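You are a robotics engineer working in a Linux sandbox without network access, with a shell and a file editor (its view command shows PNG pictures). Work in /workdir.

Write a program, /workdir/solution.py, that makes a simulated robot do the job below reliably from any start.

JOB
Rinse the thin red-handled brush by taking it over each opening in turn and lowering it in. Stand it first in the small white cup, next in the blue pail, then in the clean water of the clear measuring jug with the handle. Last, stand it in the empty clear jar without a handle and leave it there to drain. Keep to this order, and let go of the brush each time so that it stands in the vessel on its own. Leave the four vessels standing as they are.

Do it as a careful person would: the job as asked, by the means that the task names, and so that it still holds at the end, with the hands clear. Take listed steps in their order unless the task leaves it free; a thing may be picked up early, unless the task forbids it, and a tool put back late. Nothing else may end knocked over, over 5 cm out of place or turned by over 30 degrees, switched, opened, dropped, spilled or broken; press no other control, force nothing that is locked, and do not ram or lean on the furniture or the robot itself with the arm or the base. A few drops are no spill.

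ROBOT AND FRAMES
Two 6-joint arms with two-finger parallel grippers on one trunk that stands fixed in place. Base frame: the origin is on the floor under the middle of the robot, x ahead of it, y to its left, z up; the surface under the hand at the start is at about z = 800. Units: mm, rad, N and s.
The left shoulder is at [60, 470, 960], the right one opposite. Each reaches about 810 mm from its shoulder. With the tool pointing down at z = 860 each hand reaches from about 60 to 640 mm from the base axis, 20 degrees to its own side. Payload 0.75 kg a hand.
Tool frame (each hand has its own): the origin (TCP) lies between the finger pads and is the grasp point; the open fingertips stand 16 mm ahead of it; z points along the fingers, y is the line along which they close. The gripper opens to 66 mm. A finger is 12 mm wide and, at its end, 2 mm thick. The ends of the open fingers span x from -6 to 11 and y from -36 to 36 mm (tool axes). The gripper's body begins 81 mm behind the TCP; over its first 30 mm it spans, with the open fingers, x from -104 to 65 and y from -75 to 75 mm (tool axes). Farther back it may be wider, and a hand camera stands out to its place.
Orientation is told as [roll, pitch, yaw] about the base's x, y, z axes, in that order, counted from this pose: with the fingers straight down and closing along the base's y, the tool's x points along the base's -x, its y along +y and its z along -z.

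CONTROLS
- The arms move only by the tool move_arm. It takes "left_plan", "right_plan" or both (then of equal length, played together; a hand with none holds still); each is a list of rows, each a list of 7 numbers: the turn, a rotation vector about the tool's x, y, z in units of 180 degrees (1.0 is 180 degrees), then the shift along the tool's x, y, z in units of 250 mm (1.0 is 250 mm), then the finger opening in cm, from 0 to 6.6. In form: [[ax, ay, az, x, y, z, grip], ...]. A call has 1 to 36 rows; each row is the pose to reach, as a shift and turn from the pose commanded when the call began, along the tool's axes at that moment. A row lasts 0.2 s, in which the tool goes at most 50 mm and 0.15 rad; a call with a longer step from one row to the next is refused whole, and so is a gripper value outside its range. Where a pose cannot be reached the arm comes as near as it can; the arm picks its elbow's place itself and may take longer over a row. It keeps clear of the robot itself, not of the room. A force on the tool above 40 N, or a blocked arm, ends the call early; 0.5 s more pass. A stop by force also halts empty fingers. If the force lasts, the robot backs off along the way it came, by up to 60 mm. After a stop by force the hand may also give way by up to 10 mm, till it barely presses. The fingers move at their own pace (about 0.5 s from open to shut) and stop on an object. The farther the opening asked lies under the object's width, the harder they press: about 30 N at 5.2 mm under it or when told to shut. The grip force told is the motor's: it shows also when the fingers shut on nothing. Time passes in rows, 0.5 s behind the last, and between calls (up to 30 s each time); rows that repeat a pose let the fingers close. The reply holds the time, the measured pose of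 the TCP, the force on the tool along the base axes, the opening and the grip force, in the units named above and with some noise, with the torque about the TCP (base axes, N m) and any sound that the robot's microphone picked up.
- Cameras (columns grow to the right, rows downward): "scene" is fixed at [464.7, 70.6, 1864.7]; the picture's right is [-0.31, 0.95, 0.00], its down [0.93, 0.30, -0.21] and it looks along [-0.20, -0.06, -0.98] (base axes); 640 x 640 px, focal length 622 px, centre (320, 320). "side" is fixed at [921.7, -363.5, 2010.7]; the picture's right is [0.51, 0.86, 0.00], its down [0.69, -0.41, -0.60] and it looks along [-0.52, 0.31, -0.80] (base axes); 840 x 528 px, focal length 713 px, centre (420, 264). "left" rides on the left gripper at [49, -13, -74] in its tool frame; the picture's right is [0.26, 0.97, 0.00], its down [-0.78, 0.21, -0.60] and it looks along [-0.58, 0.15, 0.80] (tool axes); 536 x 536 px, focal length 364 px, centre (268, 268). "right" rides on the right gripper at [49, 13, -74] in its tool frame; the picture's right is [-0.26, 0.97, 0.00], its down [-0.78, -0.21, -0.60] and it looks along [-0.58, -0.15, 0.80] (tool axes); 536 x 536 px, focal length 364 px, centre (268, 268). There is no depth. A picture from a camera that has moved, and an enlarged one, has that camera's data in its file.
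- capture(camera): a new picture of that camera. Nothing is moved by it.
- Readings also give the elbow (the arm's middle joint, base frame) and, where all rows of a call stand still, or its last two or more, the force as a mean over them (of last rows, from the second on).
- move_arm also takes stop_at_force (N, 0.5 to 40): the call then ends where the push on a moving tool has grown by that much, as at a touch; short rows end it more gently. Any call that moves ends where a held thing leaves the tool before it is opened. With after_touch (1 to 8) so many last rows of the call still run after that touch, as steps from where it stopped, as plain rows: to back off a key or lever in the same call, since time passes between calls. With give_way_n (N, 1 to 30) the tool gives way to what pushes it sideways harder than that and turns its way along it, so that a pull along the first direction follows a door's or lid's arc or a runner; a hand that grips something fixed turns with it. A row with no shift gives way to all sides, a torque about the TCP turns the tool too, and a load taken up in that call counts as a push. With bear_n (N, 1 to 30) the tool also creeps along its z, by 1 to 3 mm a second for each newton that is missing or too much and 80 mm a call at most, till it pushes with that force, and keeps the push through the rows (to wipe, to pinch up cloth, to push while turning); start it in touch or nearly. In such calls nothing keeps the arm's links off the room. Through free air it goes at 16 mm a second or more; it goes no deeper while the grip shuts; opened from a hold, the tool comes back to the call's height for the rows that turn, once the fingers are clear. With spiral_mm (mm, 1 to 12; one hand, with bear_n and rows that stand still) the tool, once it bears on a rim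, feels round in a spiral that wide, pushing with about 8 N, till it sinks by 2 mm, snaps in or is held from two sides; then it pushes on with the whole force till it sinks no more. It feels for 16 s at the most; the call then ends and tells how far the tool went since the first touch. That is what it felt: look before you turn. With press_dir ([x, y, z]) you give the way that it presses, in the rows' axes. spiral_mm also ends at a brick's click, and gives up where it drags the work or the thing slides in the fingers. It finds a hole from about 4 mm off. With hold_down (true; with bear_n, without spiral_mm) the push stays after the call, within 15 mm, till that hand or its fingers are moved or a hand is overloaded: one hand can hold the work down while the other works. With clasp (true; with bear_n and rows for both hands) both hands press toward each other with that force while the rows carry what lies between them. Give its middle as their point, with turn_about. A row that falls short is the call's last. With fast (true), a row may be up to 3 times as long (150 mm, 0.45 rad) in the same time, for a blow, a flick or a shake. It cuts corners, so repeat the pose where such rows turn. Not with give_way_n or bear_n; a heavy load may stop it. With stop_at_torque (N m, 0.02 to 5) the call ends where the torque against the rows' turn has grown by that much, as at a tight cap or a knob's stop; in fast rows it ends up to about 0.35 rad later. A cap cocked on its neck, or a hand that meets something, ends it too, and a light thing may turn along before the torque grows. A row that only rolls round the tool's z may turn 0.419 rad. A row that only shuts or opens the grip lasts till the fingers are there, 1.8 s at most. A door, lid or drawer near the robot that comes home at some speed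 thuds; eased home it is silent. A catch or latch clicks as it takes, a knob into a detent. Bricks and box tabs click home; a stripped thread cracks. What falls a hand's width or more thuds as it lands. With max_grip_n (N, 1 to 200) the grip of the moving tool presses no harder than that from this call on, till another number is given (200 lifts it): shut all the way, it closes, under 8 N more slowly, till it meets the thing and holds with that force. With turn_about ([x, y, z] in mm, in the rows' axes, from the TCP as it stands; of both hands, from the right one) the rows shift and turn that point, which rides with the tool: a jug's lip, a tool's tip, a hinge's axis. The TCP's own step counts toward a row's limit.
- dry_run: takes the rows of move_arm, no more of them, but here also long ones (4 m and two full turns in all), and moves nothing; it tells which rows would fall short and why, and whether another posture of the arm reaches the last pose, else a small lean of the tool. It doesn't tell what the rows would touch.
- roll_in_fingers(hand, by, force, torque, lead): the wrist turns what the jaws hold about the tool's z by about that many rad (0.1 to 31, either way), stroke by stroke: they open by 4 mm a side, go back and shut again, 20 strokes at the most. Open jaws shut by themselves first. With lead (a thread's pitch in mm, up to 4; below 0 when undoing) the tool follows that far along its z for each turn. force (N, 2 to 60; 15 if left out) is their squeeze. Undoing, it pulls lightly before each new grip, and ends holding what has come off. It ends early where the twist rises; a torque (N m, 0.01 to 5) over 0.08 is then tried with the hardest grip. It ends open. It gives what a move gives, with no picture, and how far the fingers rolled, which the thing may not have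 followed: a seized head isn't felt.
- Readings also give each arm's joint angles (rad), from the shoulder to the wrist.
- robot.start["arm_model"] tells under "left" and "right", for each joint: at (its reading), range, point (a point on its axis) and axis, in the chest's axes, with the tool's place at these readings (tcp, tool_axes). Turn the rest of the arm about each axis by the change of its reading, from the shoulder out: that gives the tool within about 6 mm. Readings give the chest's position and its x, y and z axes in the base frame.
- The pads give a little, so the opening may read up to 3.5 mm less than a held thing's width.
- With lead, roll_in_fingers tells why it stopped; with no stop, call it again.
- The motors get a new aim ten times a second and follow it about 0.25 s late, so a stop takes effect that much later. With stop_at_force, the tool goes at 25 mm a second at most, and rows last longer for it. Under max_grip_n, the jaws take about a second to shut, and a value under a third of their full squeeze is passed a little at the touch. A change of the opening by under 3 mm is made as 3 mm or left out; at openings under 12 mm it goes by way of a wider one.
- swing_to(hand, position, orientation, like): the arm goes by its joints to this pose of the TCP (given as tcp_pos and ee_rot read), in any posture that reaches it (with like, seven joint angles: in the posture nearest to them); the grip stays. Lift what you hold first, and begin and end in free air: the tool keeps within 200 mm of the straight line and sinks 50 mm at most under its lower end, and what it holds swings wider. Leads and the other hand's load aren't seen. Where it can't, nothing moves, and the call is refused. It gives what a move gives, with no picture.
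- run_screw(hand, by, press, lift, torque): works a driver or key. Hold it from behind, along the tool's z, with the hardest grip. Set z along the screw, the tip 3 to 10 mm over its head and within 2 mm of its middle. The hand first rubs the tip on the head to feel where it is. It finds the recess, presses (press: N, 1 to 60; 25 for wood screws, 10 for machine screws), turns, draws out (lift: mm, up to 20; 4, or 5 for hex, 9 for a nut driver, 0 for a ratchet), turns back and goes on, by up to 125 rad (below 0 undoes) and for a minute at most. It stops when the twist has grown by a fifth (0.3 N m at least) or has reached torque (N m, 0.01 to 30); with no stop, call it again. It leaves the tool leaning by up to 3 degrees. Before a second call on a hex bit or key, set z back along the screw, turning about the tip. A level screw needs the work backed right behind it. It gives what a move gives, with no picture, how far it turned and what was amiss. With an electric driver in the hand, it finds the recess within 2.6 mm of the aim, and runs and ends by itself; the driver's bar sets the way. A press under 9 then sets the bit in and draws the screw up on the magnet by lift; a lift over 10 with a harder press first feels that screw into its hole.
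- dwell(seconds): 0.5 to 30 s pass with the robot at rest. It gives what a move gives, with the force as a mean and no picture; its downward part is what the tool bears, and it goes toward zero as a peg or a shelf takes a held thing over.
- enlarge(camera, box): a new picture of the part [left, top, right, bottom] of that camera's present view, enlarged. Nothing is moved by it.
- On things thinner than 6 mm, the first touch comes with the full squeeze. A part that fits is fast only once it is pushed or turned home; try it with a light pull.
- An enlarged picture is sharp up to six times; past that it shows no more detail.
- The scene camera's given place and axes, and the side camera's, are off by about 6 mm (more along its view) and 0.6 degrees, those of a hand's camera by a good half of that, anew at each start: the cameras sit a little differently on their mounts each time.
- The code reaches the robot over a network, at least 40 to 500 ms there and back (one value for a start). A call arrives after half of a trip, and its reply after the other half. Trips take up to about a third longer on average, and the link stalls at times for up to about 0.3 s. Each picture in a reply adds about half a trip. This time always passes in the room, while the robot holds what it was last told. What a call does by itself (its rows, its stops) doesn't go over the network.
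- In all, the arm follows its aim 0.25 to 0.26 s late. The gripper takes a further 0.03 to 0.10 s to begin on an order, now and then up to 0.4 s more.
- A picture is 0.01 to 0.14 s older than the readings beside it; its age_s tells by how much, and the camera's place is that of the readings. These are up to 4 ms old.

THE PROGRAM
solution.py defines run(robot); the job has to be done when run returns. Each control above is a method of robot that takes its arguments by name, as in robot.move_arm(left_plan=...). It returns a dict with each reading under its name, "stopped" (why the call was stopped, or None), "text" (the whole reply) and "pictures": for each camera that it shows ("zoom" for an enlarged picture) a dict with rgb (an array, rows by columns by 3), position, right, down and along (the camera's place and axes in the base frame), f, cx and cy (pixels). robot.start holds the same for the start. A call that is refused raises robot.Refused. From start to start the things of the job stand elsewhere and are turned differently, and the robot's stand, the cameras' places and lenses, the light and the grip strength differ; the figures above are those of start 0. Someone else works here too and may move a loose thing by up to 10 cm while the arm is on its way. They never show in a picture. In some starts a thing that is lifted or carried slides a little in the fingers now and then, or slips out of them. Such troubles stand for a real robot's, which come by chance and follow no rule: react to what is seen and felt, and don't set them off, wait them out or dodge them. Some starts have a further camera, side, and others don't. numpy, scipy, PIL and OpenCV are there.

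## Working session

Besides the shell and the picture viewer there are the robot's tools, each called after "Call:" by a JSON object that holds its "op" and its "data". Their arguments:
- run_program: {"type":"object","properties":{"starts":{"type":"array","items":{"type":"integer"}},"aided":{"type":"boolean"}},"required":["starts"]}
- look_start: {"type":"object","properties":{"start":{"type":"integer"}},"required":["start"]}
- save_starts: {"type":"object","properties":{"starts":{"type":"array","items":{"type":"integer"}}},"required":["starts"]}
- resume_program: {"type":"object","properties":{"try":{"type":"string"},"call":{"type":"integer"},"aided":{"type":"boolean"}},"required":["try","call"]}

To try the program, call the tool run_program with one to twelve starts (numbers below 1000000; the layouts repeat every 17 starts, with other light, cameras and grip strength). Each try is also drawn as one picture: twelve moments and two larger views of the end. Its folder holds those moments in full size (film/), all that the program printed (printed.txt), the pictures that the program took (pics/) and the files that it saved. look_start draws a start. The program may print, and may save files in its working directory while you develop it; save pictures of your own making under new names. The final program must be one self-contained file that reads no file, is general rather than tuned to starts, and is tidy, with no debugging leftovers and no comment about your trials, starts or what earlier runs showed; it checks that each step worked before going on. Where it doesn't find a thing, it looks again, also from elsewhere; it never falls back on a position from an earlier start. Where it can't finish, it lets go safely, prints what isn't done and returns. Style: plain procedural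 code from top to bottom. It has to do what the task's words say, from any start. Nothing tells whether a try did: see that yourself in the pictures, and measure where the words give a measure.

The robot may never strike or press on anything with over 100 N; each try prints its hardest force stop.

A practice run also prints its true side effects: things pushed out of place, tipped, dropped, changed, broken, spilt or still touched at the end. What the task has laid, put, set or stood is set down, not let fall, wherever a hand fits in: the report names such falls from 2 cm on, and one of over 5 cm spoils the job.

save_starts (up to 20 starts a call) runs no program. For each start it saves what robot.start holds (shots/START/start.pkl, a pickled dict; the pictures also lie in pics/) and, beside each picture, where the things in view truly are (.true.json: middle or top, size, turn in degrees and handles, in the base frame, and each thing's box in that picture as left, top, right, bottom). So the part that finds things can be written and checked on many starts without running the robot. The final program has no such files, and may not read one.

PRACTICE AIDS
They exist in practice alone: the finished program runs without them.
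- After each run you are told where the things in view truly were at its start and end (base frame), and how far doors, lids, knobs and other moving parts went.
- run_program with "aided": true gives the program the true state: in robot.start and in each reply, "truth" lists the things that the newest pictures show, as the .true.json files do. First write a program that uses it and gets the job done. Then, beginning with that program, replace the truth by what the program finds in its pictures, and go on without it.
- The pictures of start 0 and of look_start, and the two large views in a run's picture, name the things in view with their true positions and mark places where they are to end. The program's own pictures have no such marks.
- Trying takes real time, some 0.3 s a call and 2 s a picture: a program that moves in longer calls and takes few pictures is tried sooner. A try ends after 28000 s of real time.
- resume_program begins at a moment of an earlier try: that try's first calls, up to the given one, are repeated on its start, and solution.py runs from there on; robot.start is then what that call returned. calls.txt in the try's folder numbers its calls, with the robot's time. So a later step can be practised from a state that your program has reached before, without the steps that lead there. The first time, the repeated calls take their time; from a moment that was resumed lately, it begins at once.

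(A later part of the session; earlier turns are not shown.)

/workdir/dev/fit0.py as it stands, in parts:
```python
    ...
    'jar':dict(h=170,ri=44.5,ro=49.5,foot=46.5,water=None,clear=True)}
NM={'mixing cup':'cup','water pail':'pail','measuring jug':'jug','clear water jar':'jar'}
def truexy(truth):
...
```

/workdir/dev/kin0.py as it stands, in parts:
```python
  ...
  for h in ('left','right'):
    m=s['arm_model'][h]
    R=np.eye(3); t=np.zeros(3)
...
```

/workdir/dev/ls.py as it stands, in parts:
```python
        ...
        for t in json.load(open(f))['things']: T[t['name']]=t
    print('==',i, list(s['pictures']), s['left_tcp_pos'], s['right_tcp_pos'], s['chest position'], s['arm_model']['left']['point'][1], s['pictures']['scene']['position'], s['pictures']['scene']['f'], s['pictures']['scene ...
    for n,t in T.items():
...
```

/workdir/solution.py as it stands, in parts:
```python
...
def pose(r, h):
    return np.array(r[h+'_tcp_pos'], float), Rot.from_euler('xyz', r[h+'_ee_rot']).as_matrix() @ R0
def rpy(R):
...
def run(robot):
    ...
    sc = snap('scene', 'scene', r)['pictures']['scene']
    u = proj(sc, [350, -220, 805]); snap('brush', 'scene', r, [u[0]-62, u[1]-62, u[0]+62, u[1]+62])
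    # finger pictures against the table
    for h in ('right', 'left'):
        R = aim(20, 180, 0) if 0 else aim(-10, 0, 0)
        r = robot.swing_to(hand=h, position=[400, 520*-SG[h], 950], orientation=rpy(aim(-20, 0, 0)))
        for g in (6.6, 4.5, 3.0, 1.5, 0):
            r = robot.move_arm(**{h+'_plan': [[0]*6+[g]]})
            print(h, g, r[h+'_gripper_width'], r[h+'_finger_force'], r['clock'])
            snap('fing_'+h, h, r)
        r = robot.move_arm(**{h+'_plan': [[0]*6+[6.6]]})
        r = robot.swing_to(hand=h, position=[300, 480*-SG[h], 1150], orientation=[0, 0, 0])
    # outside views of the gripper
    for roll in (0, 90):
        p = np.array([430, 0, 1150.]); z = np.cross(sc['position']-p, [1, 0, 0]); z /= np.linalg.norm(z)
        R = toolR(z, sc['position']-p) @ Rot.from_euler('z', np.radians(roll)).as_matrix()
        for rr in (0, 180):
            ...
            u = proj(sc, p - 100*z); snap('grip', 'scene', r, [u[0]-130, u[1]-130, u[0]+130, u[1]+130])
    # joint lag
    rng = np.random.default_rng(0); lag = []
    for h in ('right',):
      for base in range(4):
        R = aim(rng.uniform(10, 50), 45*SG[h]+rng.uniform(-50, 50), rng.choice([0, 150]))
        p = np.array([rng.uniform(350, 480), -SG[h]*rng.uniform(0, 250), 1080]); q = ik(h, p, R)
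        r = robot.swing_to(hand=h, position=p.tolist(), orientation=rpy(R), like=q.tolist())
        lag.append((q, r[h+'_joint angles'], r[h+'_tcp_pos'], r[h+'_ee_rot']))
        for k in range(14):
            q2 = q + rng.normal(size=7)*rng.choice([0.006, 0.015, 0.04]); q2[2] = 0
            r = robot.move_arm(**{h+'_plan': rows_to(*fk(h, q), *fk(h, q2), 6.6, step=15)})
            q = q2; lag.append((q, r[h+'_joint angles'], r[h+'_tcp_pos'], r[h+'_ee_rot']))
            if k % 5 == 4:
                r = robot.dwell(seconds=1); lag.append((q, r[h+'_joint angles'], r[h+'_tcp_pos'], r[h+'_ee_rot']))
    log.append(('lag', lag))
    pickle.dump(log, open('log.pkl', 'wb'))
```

View /workdir/dev/a.png

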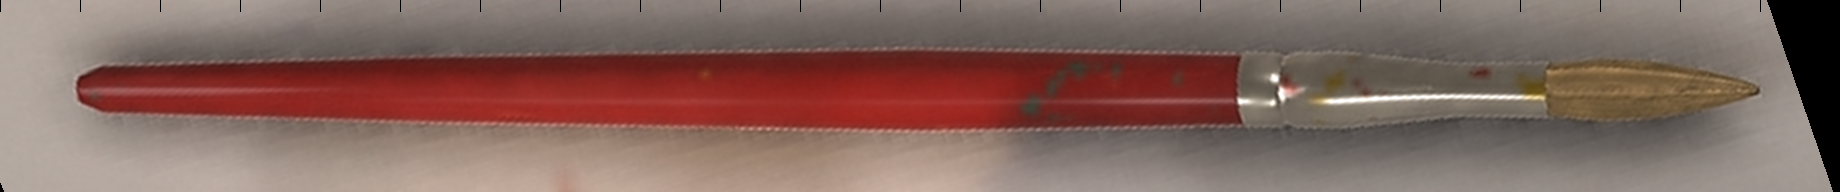

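View /workdir/dev/b.png

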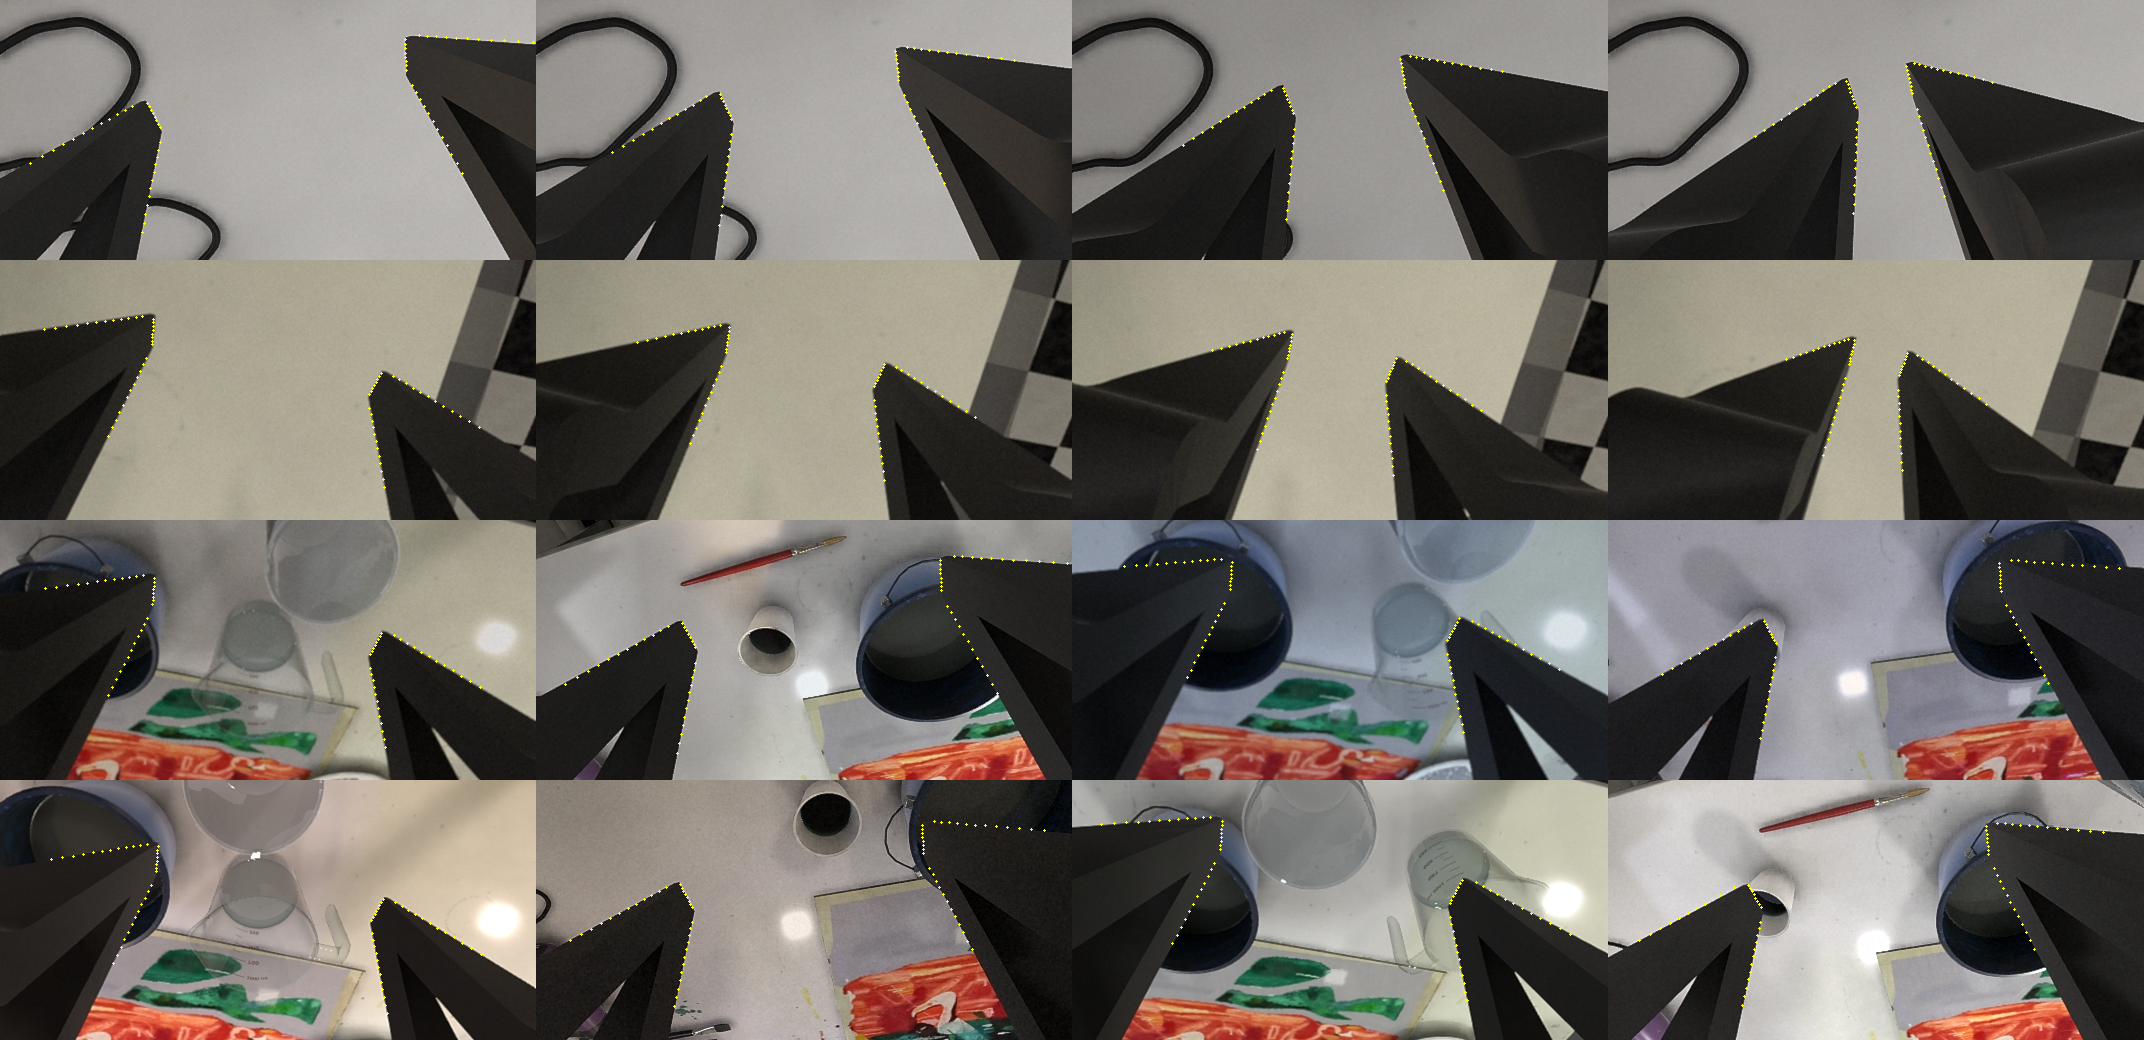

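```bash
cd /workdir; mkdir -p src; cat > src/a_head.py <<'E'
import cv2
import numpy as np
from scipy.ndimage import map_coordinates, maximum_filter
from scipy.optimize import least_squares
from scipy.spatial import cKDTree
from scipy.spatial.transform import Rotation

TABLE = 800.0
UP = np.array([0.0, 0.0, 1.0])
TOOL_DOWN = np.diag([-1.0, 1.0, -1.0])
HANDS = ("right", "left")
OTHER = {"right": "left", "left": "right"}
SIDE = {"right": 1, "left": -1}

# Heights above the table and radii in mm. "water" and "ears" (handle, wire loop) are (height, radius);
# "toe" is how far past the middle of the floor the bristles are set down.
VESSELS = {
    "cup": dict(height=71, inner=32.6, outer=35.3, foot=25, water=(35, 27.8), ears=None, toe=14, clear=False),
    "pail": dict(height=112, inner=81.3, outer=87.2, foot=72, water=(52, 74.8), ears=(98, 115), toe=15, clear=False),
    "jug": dict(height=145, inner=58.2, outer=60, foot=49.5, water=(31, 49.7), ears=(130, 100), toe=20, clear=True),
    "jar": dict(height=170, inner=44.5, outer=49.5, foot=46.5, water=None, ears=None, toe=20, clear=True),
}
ORDER = ("cup", "pail", "jug", "jar")
FLOOR = TABLE + 5

# The brush, measured from the butt of its handle.
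BRUSH_LENGTH = 210.0
HANDLE_LENGTH = 145.0
PROFILE = ([0, 4, 33, 57, 87, 105, 145, 195, 210], [1.5, 2.65, 3.5, 4.0, 4.5, 4.8, 4.3, 3.6, 0.5])

FINGER_X = 3.0
JOINT_LOW = np.array([-2.9, -1.6, 0.55, -2.9, 0.2, -2.9])
JOINT_HIGH = np.array([2.9, 1.15, 2.9, 2.9, 2.12, 2.9])
E
cat > src/b_kin.py <<'E'


# ---------------------------------------------------------------- geometry and kinematics

def unit(v):
    return v / (np.linalg.norm(v, axis=-1, keepdims=True) + 1e-12)


def turn(axis, angle):
    """Rotation matrices about the y (1) or z (2) axis for an array of angles."""
    angle = np.asarray(angle, float)
    R = np.zeros(angle.shape + (3, 3))
    i, j = (axis + 1) % 3, (axis + 2) % 3
    R[..., axis, axis] = 1
    R[..., i, i] = R[..., j, j] = np.cos(angle)
    R[..., j, i] = np.sin(angle)
    R[..., i, j] = -np.sin(angle)
    return R


def rotate(R, v):
    return np.einsum("...ij,...j->...i", R, v)


def from_rotvec(w):
    return Rotation.from_rotvec(w).as_matrix()


def to_rotvec(R):
    return Rotation.from_matrix(R).as_rotvec()


def attitude(azimuth, lean, roll):
    """A frame whose z points down along a rod that leans towards the azimuth."""
    return turn(2, azimuth) @ turn(1, lean) @ turn(2, roll) @ np.diag([1.0, -1.0, -1.0])


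def lean_of(axis):
    return np.arctan2(-axis[1], -axis[0]), np.arccos(np.clip(-axis[2], -1, 1))


def brush_radius(s):
    return np.interp(s, *PROFILE)


def make_arm(start, hand):
    model = start["arm_model"][hand]
    shoulder, elbow, wrist = np.array(model["point"])[[1, 3, 5]]
    bend = np.arccos(unit(elbow - shoulder) @ unit(wrist - elbow))
    arm = dict(name=hand, shoulder=shoulder + start["chest position"], upper=np.linalg.norm(elbow - shoulder),
               fore=np.linalg.norm(wrist - elbow), tool=np.linalg.norm(model["tcp"] - wrist),
               crank=model["at"][3] - bend, signs=np.array([SIDE[hand], 1, 1, SIDE[hand], 1, SIDE[hand]]),
               shift=np.zeros(3), twist=np.eye(3), opening=66.0, held=None)
    note_readings(arm, start)
    arm["command"] = arm["q"] - sum(joint_lag(arm["q"])) / 2
    return arm


def note_readings(arm, reply):
    hand = arm["name"]
    arm["p"] = np.array(reply[hand + "_tcp_pos"], float)
    arm["R"] = Rotation.from_euler("xyz", reply[hand + "_ee_rot"]).as_matrix() @ TOOL_DOWN
    arm["q"] = np.delete(reply[hand + "_joint angles"], 2) * arm["signs"]
    arm["width"] = reply[hand + "_gripper_width"]


def forward(arm, q):
    """Tool position, tool axes and elbow position as the motors would read them."""
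    base = turn(2, q[..., 0])
    elbow = arm["shoulder"] + arm["upper"] * (base @ turn(1, q[..., 1] + arm["crank"]))[..., 2]
    forearm = base @ turn(1, q[..., 1] + q[..., 2])
    R = forearm @ turn(2, q[..., 3]) @ turn(1, q[..., 4]) @ turn(2, q[..., 5])
    return elbow + arm["fore"] * forearm[..., 2] + arm["tool"] * R[..., 2], R, elbow


def true_pose(arm, q=None):
    """Where the tool really is, by the last correction that its camera gave."""
    p, R = (arm["p"], arm["R"]) if q is None else forward(arm, q)[:2]
    return p + arm["shift"], arm["twist"] @ R


def inverse(arm, p, R):
    """Joint angles that really bring the tool to p, R; out of reach, the elbow comes out straight."""
    R = arm["twist"].T @ R
    w = p - arm["shift"] - arm["tool"] * R[..., 2] - arm["shoulder"]
    a, b = arm["upper"], arm["fore"]
    bend = np.arccos(np.clip(((w * w).sum(-1) - a * a - b * b) / (2 * a * b), -1, 1))
    waist = np.arctan2(w[..., 1], w[..., 0])
    upper = np.arctan2(np.hypot(w[..., 0], w[..., 1]), w[..., 2]) - np.arctan2(b * np.sin(bend), a + b * np.cos(bend))
    M = np.swapaxes(turn(2, waist) @ turn(1, upper + bend), -1, -2) @ R
    return np.stack([waist, upper - arm["crank"], bend + arm["crank"], np.arctan2(M[..., 1, 2], M[..., 0, 2]),
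                     np.arccos(np.clip(M[..., 2, 2], -1, 1)), np.arctan2(M[..., 2, 1], -M[..., 2, 0])], -1)


def joint_room(q):
    return np.minimum(q - JOINT_LOW, JOINT_HIGH - q).min(-1)


def gripper_balls(opening):
    """Balls (x, y, z, radius) in tool axes that cover the fingers, and those that cover the rest of the hand."""
    fingers = [(FINGER_X + sx * x, sy * (opening / 2 + r * 0.8), z, r) for sx in (-1, 1) for sy in (-1, 1)
               for x, z, r in ((3, 14, 3), (4, 7, 3.5), (6, -1, 4.5), (9, -14, 6), (13, -30, 8), (17, -54, 13))]
    body = [(0, y, -96, 26) for y in (-58, -29, 0, 29, 58)]
    body += [(0, 0, -128, 36), (0, 0, -165, 36), (0, 0, -200, 42), (-48, 0, -118, 20),
             (-86, -8, -107, 32), (-86, 8, -107, 32), (55, -12, -81, 17), (55, 12, -81, 17)]
    return np.array(fingers, float), np.array(body, float)


def gap_to_segment(r, z, a, b):
    dr, dz = b[0] - a[0], b[1] - a[1]
    t = np.clip(((r - a[0]) * dr + (z - a[1]) * dz) / (dr * dr + dz * dz), 0, 1)
    return np.hypot(r - a[0] - t * dr, z - a[1] - t * dz)


def gap_to_vessels(places, P):
    """Distance from points to the nearest wall or handle of any vessel."""
    gap = np.full(P.shape[:-1], 500.0)
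    for name, xy in places.items():
        v = VESSELS[name]
        r, z = np.hypot(P[..., 0] - xy[0], P[..., 1] - xy[1]), P[..., 2] - TABLE
        wall = (v["outer"] - v["inner"]) / 2
        gap = np.minimum(gap, gap_to_segment(r, z, (v["foot"], 0), (v["inner"] + wall, v["height"] - wall)) - wall)
        if v["ears"]:
            gap = np.minimum(gap, gap_to_segment(r, z, (v["outer"], v["ears"][0]), v["ears"][::-1]) - 3)
    return gap


def gap_to_furniture(P):
    """Height of points above the table, or above the plate that carries the arms."""
    return np.minimum(P[..., 2] - TABLE, np.maximum(P[..., 0] - 215, P[..., 2] - 860))


def arm_balls(arm, q, opening):
    """Centres and radii of the balls that cover fingers, hand and forearm, and how many belong to the fingers."""
    fingers, body = gripper_balls(opening)
    balls = np.vstack([fingers, body])
    p, R = true_pose(arm, q)
    P = p[..., None, :] + balls[:, :3] @ np.swapaxes(R, -1, -2)
    wrist, elbow = (p - arm["tool"] * R[..., 2])[..., None, :], forward(arm, q)[2][..., None, :]
    forearm = wrist + (elbow - wrist) * np.linspace(0.15, 1, 6)[:, None]
    return np.concatenate([P, forearm], -2), np.r_[balls[:, 3], [40] * 6], len(fingers)


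def clearance(world, arm, q, opening):
    """Least free space round the arm; the fingers may come nearer to things than the rest, and touch the table."""
    P, radii, n = arm_balls(arm, q, opening)
    gap = gap_to_vessels(world["places"], P) - radii
    furniture = gap_to_furniture(P[..., n:, :]) - radii[n:]
    return np.minimum(gap[..., :n].min(-1) + 5, np.minimum(gap[..., n:], furniture).min(-1))


def brush_points(butt, axis, count=22):
    return butt[..., None, :] + axis[..., None, :] * np.linspace(0, BRUSH_LENGTH, count)[:, None]


def held_brush(arm, q=None):
    p, R = true_pose(arm, q)
    return p + rotate(R, arm["held"][0]), rotate(R, arm["held"][1])


# ---------------------------------------------------------------- moving

def joint_lag(q):
    """Where each sticky joint comes to rest, relative to its command, after turning forwards and backwards."""
    return (np.array([-0.003, 0.002, -0.001, -0.003, -0.003, -0.005]),
            np.array([0.003, 0.027 + 0.018 * max(q[1], -0.2), 0.014, 0.005, 0.004, 0.003]))


def move_rows(robot, arm, rows):
    reply = robot.move_arm(**{arm["name"] + "_plan": rows})
    note_readings(arm, reply)
    return reply["stopped"]


def follow(robot, arm, waypoints, step=25.0):
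    """Leads the joints through the waypoints, ahead of their lag. Returns why the arm stopped early, or None."""
    q, lag = arm["q"], arm["q"] - arm["command"]
    commands = [arm["command"]]
    for goal in waypoints:
        low, high = joint_lag(goal)
        lag = np.where(goal > q + 0.0015, low, np.where(goal < q - 0.0015, high, lag))
        q = np.where(np.abs(goal - q) > 0.0015, goal, q)
        p, R, _ = forward(arm, np.linspace(commands[-1], q - lag, 17))
        length = np.linalg.norm(np.diff(p, axis=0), axis=1).max() * 16
        angle = np.linalg.norm(to_rotvec(np.swapaxes(R[:-1], 1, 2) @ R[1:]), axis=1).max() * 16
        count = int(max(length / step, angle / min(0.13, step / 200))) + 1
        commands += list(np.linspace(commands[-1], q - lag, count + 1)[1:])
    commands.append(commands[-1])
    for first in range(0, len(commands) - 1, 22):
        p, R, _ = forward(arm, np.array(commands[first:first + 23]))
        rows = np.c_[to_rotvec(R[0].T @ R[1:]) / np.pi, (p[1:] - p[0]) @ R[0] / 250, [arm["opening"] / 10] * len(p[1:])]
        stopped = move_rows(robot, arm, rows.tolist())
        low, high = joint_lag(arm["q"])
        if stopped:
            arm["command"] = arm["q"] - (low + high) / 2
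            return stopped
    arm["command"] = arm["q"] - np.clip(arm["q"] - commands[-1], low - 0.008, high + 0.008)
    return None


def line_to(arm, p, R, start=None):
    """Joint waypoints along the straight line from the present (or given) posture to a true tool pose."""
    p0, R0 = true_pose(arm, start)
    w = to_rotvec(R0.T @ R)
    t = np.linspace(0, 1, int(max(np.linalg.norm(p - p0) / 18, np.linalg.norm(w) / 0.09)) + 2)[1:, None]
    return inverse(arm, p0 + (p - p0) * t, R0 @ from_rotvec(w * t))


def slide_to(robot, arm, p, R, step=20.0):
    return follow(robot, arm, line_to(arm, p, R), step)


def set_fingers(robot, arm, opening):
    arm["opening"] = opening
    return move_rows(robot, arm, [[0, 0, 0, 0, 0, 0, opening / 10]])


def route_clearance(world, arm, route):
    q = np.vstack([np.linspace(a, b, 25) for a, b in zip(route, route[1:])])
    P, radii, _ = arm_balls(arm, q, arm["opening"])
    gap = np.minimum(clearance(world, arm, q, arm["opening"]), (gap_to_furniture(P) - radii).min(-1))
    if arm["held"] is not None:
        B = brush_points(*held_brush(arm, q))
        gap = np.minimum(gap, np.minimum(gap_to_vessels(world["places"], B), gap_to_furniture(B)).min(-1) - 4)
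    elif world["brush"] is not None:
        B = brush_points(*world["brush"], 12)
        gap = np.minimum(gap, (np.linalg.norm(P[:, :, None] - B, axis=-1).min(-1) - radii).min(-1))
    other = world["arms"][OTHER[arm["name"]]]
    Q, other_radii, _ = arm_balls(other, other["q"], other["opening"])
    gap = np.minimum(gap, (np.linalg.norm(P[:, :, None] - Q, axis=-1) - other_radii - radii[:, None]).min((1, 2)) - 30)
    need = np.minimum(np.minimum(gap[0], gap[-1]) - 2 + 3 * np.minimum(np.arange(len(q)), np.arange(len(q))[::-1]), 30)
    return (gap - need).min()


def travel(robot, world, arm, goal):
    """Goes to a posture by the lowest route that keeps clear of everything."""
    routes = [[arm["q"], goal]]
    for lift in (0.06, 0.12, 0.2, 0.3, 0.45, 0.6):
        raised = np.array([0, -lift, 0, 0, 0, 0])
        routes.append([arm["q"], (arm["q"] + goal) / 2 + raised, goal])
        routes.append([arm["q"], arm["q"] + raised, goal + raised, goal])
    margins = []
    for route in routes:
        margins.append(route_clearance(world, arm, route))
        if margins[-1] >= 0:
            break
    return follow(robot, arm, routes[int(np.argmax(margins))][1:], 35.0)
E
cat > src/c_plan.py <<'E'


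# ---------------------------------------------------------------- planning

OPENING = 34.0
STANDOFF = 65.0
HOVER = 28.0
RIM_GAP = 6.0


def pinch_hold(station, angle, depth):
    """Butt and axis, in tool axes, of a brush pinched at a station along it, at an angle to the fingers."""
    axis = np.array([np.sin(angle), 0, np.cos(angle)])
    return np.array([FINGER_X, 0, depth]) - station * axis, axis


def tool_for(hold, tip, frame):
    """Tool pose that puts the bristles of the held brush at the tip, with the brush along the frame's z."""
    butt, axis = hold
    x = unit(np.cross([0, 1, 0], axis))
    R = frame @ np.array([x, np.cross(axis, x), axis])
    return tip - rotate(R, butt + BRUSH_LENGTH * axis), R


def stance(world, name, azimuth):
    """Bristle position, lean and point above the opening for a brush that stands just short of the rim."""
    v, xy = VESSELS[name], world["places"][name]
    towards = np.stack([np.cos(azimuth), np.sin(azimuth), 0 * azimuth], -1)
    rise = TABLE + v["height"] - FLOOR
    run = v["toe"] + v["inner"] - RIM_GAP
    lean = np.arctan2(run, rise) - np.arcsin(4.5 / np.hypot(run, rise))
    return np.r_[xy, FLOOR] - v["toe"] * towards, lean, np.r_[xy, TABLE + v["height"] + HOVER]


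def posture_cost(world, arm, poses, opening):
    """Cost of passing through poses, each an array of candidates: high where space or joint range is short."""
    q = np.stack([inverse(arm, p, R) for p, R in poses])
    room = joint_room(q).min(0)
    able = (room > 0) & (np.abs(np.diff(q, axis=0)).max((0, -1)) < 1.2)
    gap = clearance(world, arm, q[:, able], opening).min(0)
    cost = np.full(room.shape, np.inf)
    cost[able] = (np.maximum(0, 30 - gap) / 10) ** 2 + 30 * np.maximum(0, 10 - gap) + (np.maximum(0, 0.3 - room[able]) / 0.12) ** 2
    cost[able] += (np.maximum(0, 0.95 - q[:, able, 2].min(0)) / 0.3) ** 2 + (np.maximum(0, 0.6 - q[:, able, 4].min(0)) / 0.25) ** 2
    cost[able] += 0.3 * (q[0, able, 3] ** 2) + 2 * (1 + poses[0][1][able][:, 2, 2]) ** 2
    cost[able] = np.where(gap > 2, cost[able], np.inf)
    return cost, q


ROLLS = np.radians(np.arange(0, 360, 15))
AZIMUTHS = np.radians(np.arange(0, 360, 15))


def placing_costs(world, arm, hold, name):
    """Costs and postures, by azimuth and roll, of standing the held brush in a vessel."""
    azimuth, roll = np.meshgrid(AZIMUTHS, ROLLS, indexing="ij")
    tip, lean, above = stance(world, name, azimuth)
    frame = attitude(azimuth, lean, roll)
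    p, R = tool_for(hold, tip, frame)
    cost, q = posture_cost(world, arm, [tool_for(hold, above, frame), (p, R), (p - STANDOFF * R[..., 2], R)], OPENING)
    B = brush_points(tip - BRUSH_LENGTH * frame[..., 2], frame[..., 2], 8)
    others = {k: xy for k, xy in world["places"].items() if k != name}
    return cost + (np.maximum(0, 45 - gap_to_vessels(others, B).min(-1)) / 10) ** 2, q[0]


def lift_goal(world, tip, source):
    """Where the bristles go when the brush is taken up: above the vessel's middle, or straight up from the table."""
    if source:
        return np.r_[world["places"][source], TABLE + VESSELS[source]["height"] + HOVER]
    return tip + 110 * UP


def taking_costs(world, arm, hold, tip, frame, source):
    p, R = tool_for(hold, tip, frame)
    poses = [(p, R), (p - STANDOFF * R[..., 2], R), tool_for(hold, lift_goal(world, tip, source), frame)]
    return posture_cost(world, arm, poses, OPENING)
E
cat > dev/p4.py <<'E'

import pickle
NM={'mixing cup':'cup','water pail':'pail','measuring jug':'jug','clear water jar':'jar'}
def truexy(truth):
    o={}
    for t in truth:
        if t['name'] in NM:
            c=np.array(t['centre'][:2]); a=np.radians(t['yaw'])
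            if NM[t['name']]=='jug':
                d=np.array(t['handles'][0][:2])-c; c=c-15*d/np.linalg.norm(d)
            if NM[t['name']]=='pail': c=c+2*np.array([np.sin(a),-np.cos(a)])
            o[NM[t['name']]]=c
    return o
def run(robot):
    np.set_printoptions(precision=2, suppress=True, linewidth=200)
    world = dict(places=truexy(robot.start['truth']), brush=None, arms={h: make_arm(robot.start, h) for h in HANDS})
    def truth(tag, cam='side'):
        tr = robot.capture(camera=cam)['truth']
        t = [t for t in tr if 'brush' in t['name']]
        if not t: print(tag, 'unseen'); return
        t = t[0]; a = np.radians(t['yaw']); c = np.array(t['centre']); tl = np.radians(t['tilt'])
        ax = np.array([np.cos(a)*np.cos(tl), np.sin(a)*np.cos(tl), -np.sin(tl)])
        print(tag, t, 'tip', c+105*ax, {k: v-world['places'][k] for k, v in truexy(tr).items() if np.abs(v-world['places'][k]).max() > 1})
        return c-105*ax, ax
    for h in HANDS:
        arm = world['arms'][h]
        q = inverse(arm, np.array([330, -470*SIDE[h], 1150.]), TOOL_DOWN)
        print(travel(robot, world, arm, q), (arm['q']-q)*1000, arm['p']-forward(arm, q)[0])
    arm = world['arms']['right']
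    butt, axis = truth('start')
    def take(butt, axis, source, target, holds):
        world['brush'] = (butt, axis)
        az, lean = lean_of(axis); best = (np.inf,)
        for st, ang, dep in holds:
            hold = pinch_hold(st, np.radians(ang), dep)
            frame = attitude(az, lean, ROLLS)
            c, q = taking_costs(world, arm, hold, butt+210*axis, frame, source)
            if not source: c = c + np.where(np.abs(tool_for(hold, butt, frame)[1][:, 2, 1]) > .05, np.inf, 0)
            c2 = placing_costs(world, arm, hold, target)[0].min()
            print('   ', st, ang, c.min().round(1), c2.round(1))
            if c.min()+c2 < best[0]: best = (c.min()+c2, hold, frame[c.argmin()], q[1, c.argmin()])
        _, hold, frame, q = best
        set_fingers(robot, arm, OPENING)
        print('travel', travel(robot, world, arm, q), arm['p']-forward(arm, q)[0])
        p, R = tool_for(hold, butt+210*axis, frame)
        if not source: p = p - 6*UP
        print('slide', slide_to(robot, arm, p, R, 12), arm['p']-p)
        robot.capture(camera=arm['name'])
        set_fingers(robot, arm, 0); print('width', arm['width'], arm['p']-p)
        arm['held'] = hold
        p, R = tool_for(hold, lift_goal(world, butt+210*axis, source), frame)
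        print('lift', slide_to(robot, arm, p, R, 15), arm['p']-p, arm['width'])
        print('believed', *held_brush(arm)); truth('lifted')
    def put(name):
        c, q = placing_costs(world, arm, arm['held'], name)
        c = c + .3*np.abs(q-arm['q']).sum(-1)
        i, j = np.unravel_index(c.argmin(), c.shape); print('place', name, c[i, j], np.degrees([AZIMUTHS[i], ROLLS[j]]), q[i, j])
        print('travel', travel(robot, world, arm, q[i, j]), arm['p']-forward(arm, q[i, j])[0], arm['width'])
        print('believed', *held_brush(arm)); b, u = truth('hover')
        robot.capture(camera=arm['name']); robot.capture(camera='scene')
        p, R = true_pose(arm); arm['held'] = (R.T@(b-p), R.T@u); print('held', arm['held'])
        tip, lean, above = stance(world, name, AZIMUTHS[i]); print('goal', tip, np.degrees(lean))
        p, R = tool_for(arm['held'], tip, attitude(AZIMUTHS[i], lean, ROLLS[j]))
        print('slide', slide_to(robot, arm, p, R, 10), arm['p']-p)
        truth('down')
        set_fingers(robot, arm, OPENING); arm['held'] = None
        truth('open')
        slide_to(robot, arm, p-STANDOFF*R[:, 2], R)
        truth('back'); robot.capture(camera=arm['name'])
        robot.dwell(seconds=10)
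        return truth('10s')
    take(butt, axis, None, 'cup', [(90, 60, 13), (90, -55, 13)])
    b, u = put('cup')
    H = [(22, a, 6) for a in (-60, -45, -30, 30, 45, 60)]
    take(b, u, 'cup', 'pail', H)
    b, u = put('pail')
    q = inverse(arm, np.array([330, -470, 1150.]), TOOL_DOWN); travel(robot, world, arm, q)
    arm = world['arms']['left']
    b, u = truth('again')
    take(b, u, 'pail', 'jug', H)
    b, u = put('jug')
    take(b, u, 'jug', 'jar', H)
    b, u = put('jar')
E
cat src/a_head.py src/b_kin.py src/c_plan.py dev/p4.py > solution.py; python3 -c "
import solution as S, pickle, numpy as np
s=pickle.load(open('shots/0/start.pkl','rb'))
for h in S.HANDS:
    a=S.make_arm(s,h); print(a['crank'],a['upper'],a['fore'],a['tool'], S.forward(a,a['q'])[0]-a['p'], S.inverse(a,a['p'],a['R'])-a['q'])
"
```

```text
0.19593337769332864 305.8774918165768 299.95879717054476 199.71815140342153 [ 0.12621359 -0.5893277   0.38680683] [ 1.01934642e-03  1.69980400e-03 -1.09568361e-03 -2.62991033e-05
 -1.19128304e-04  9.66738629e-04]
0.1959010433499071 305.847756244835 300.03409806220355 199.81251212073784 [ 0.39141827  0.00607752 -0.42770432] [-0.0013786  -0.00031469 -0.00109502  0.00131823  0.00102728 -0.00077034]
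```

Call:
{"op": "run_program", "data": {"starts": [0], "aided": true}}

```text
start 0: the program ran to its end; ended at 161 s after 89 calls; force stops 0; side effects: none; picture: runs/005_start0/film.png
truly, at the start (base frame, mm): red round brush middle [350.0, -220.0, 805.0], turned 90.0 degrees; mixing cup middle [434.0, -233.0, 836.0], turned 59.0 degrees; water pail middle [468.0, -50.0, 856.0], turned 90.0 degrees; measuring jug middle [480.0, 165.0, 872.0], turned 90.0 degrees; clear water jar middle [310.0, 169.0, 885.0], turned 101.0 degrees; pail's wire loop middle [372.0, -55.0, 898.0], turned to -0.0 degrees (shut 0.0, open 85.0)
truly, at the end (base frame, mm): red round brush middle [465.0, -66.0, 868.0], turned 94.0 degrees; mixing cup middle [433.0, -232.0, 836.0], turned 60.0 degrees; water pail middle [468.0, -50.0, 856.0], turned 90.0 degrees; measuring jug middle [480.0, 165.0, 872.0], turned 90.0 degrees; clear water jar middle [310.0, 169.0, 885.0], turned 101.0 degrees
truly, parts that move: pail's wire loop turns from 0 (shut) to 85 (open) degrees: -0 at the start, -0 to -0 on the way, -0 at the end
-0.16,  0.72]))
goal [480. 170. 805.] 25.643776899293176
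slide None [-0.32 -0.02  1.56]
down {'name': 'red round brush', 'centre': [465.0, -66.0, 868.0], 'size': [210.0, 10.0, 10.0], 'yaw': 94.0, 'tilt': 83, 'foot_top_z': [800.0, 936.0]} tip [464.11 -53.23 763.78] {}
open {'name': 'red round brush', 'centre': [465.0, -66.0, 868.0], 'size': [210.0, 10.0, 10.0], 'yaw': 94.0, 'tilt': 83, 'foot_top_z': [800.0, 936.0]} tip [464.11 -53.23 763.78] {}
back {'name': 'red round brush', 'centre': [465.0, -66.0, 868.0], 'size': [210.0, 10.0, 10.0], 'yaw': 94.0, 'tilt': 83, 'foot_top_z': [800.0, 936.0]} tip [464.11 -53.23 763.78] {}
10s {'name': 'red round brush', 'centre': [465.0, -66.0, 868.0], 'size': [210.0, 10.0, 10.0], 'yaw': 94.0, 'tilt': 83, 'foot_top_z': [800.0, 936.0]} tip [464.11 -53.23 763.78] {}
    22 -60 4.1 5.6
    22 -45 1.6 4.2
    22 -30 inf 3.9
    22 30 inf 3.9
    22 45 0.2 4.2
    22 60 0.7 5.6
travel None [-2.28  1.7  18.91]
slide None [-0.47 -0.58  4.08]
width 0.0 [-0.27 -0.78  3.78]
lift None [-1.77  0.28  1.76] 0.0
believed [ 480.    124.85 1183.22] [-0.01  0.12 -0.99]
lifted {'name': 'red round brush', 'centre': [465.0, -66.0, 868.0], 'size': [210.0, 10.0, 10.0], 'yaw': 94.0, 'tilt': 83, 'foot_top_z': [800.0, 936.0]} tip [464.11 -53.23 763.78] {}
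place jar 5.379832027339929 [105.   0.] [-0.35 -0.53  2.02 -0.98  1.07  1.19]
travel None [-4.99  2.38  6.36] 0.0
believed [ 287.85  234.27 1204.  ] [ 0.1  -0.3  -0.95]
hover {'name': 'red round brush', 'centre': [465.0, -66.0, 868.0], 'size': [210.0, 10.0, 10.0], 'yaw': 94.0, 'tilt': 83, 'foot_top_z': [800.0, 936.0]} tip [464.11 -53.23 763.78] {}
held (array([ 40.56,  84.78, 406.86]), array([0.94, 0.01, 0.34]))
goal [315.18 149.68 805.  ] 18.04878290855806
slide None [  82.22 -173.29   65.32]
down {'name': 'red round brush', 'centre': [465.0, -66.0, 868.0], 'size': [210.0, 10.0, 10.0], 'yaw': 94.0, 'tilt': 83, 'foot_top_z': [800.0, 936.0]} tip [464.11 -53.23 763.78] {}
open {'name': 'red round brush', 'centre': [465.0, -66.0, 868.0], 'size': [210.0, 10.0, 10.0], 'yaw': 94.0, 'tilt': 83, 'foot_top_z': [800.0, 936.0]} tip [464.11 -53.23 763.78] {}
back {'name': 'red round brush', 'centre': [465.0, -66.0, 868.0], 'size': [210.0, 10.0, 10.0], 'yaw': 94.0, 'tilt': 83, 'foot_top_z': [800.0, 936.0]} tip [464.11 -53.23 763.78] {}
10s {'name': 'red round brush', 'centre': [465.0, -66.0, 868.0], 'size': [210.0, 10.0, 10.0], 'yaw': 94.0, 'tilt': 83, 'foot_top_z': [800.0, 936.0]} tip [464.11 -53.23 763.78] {}
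```

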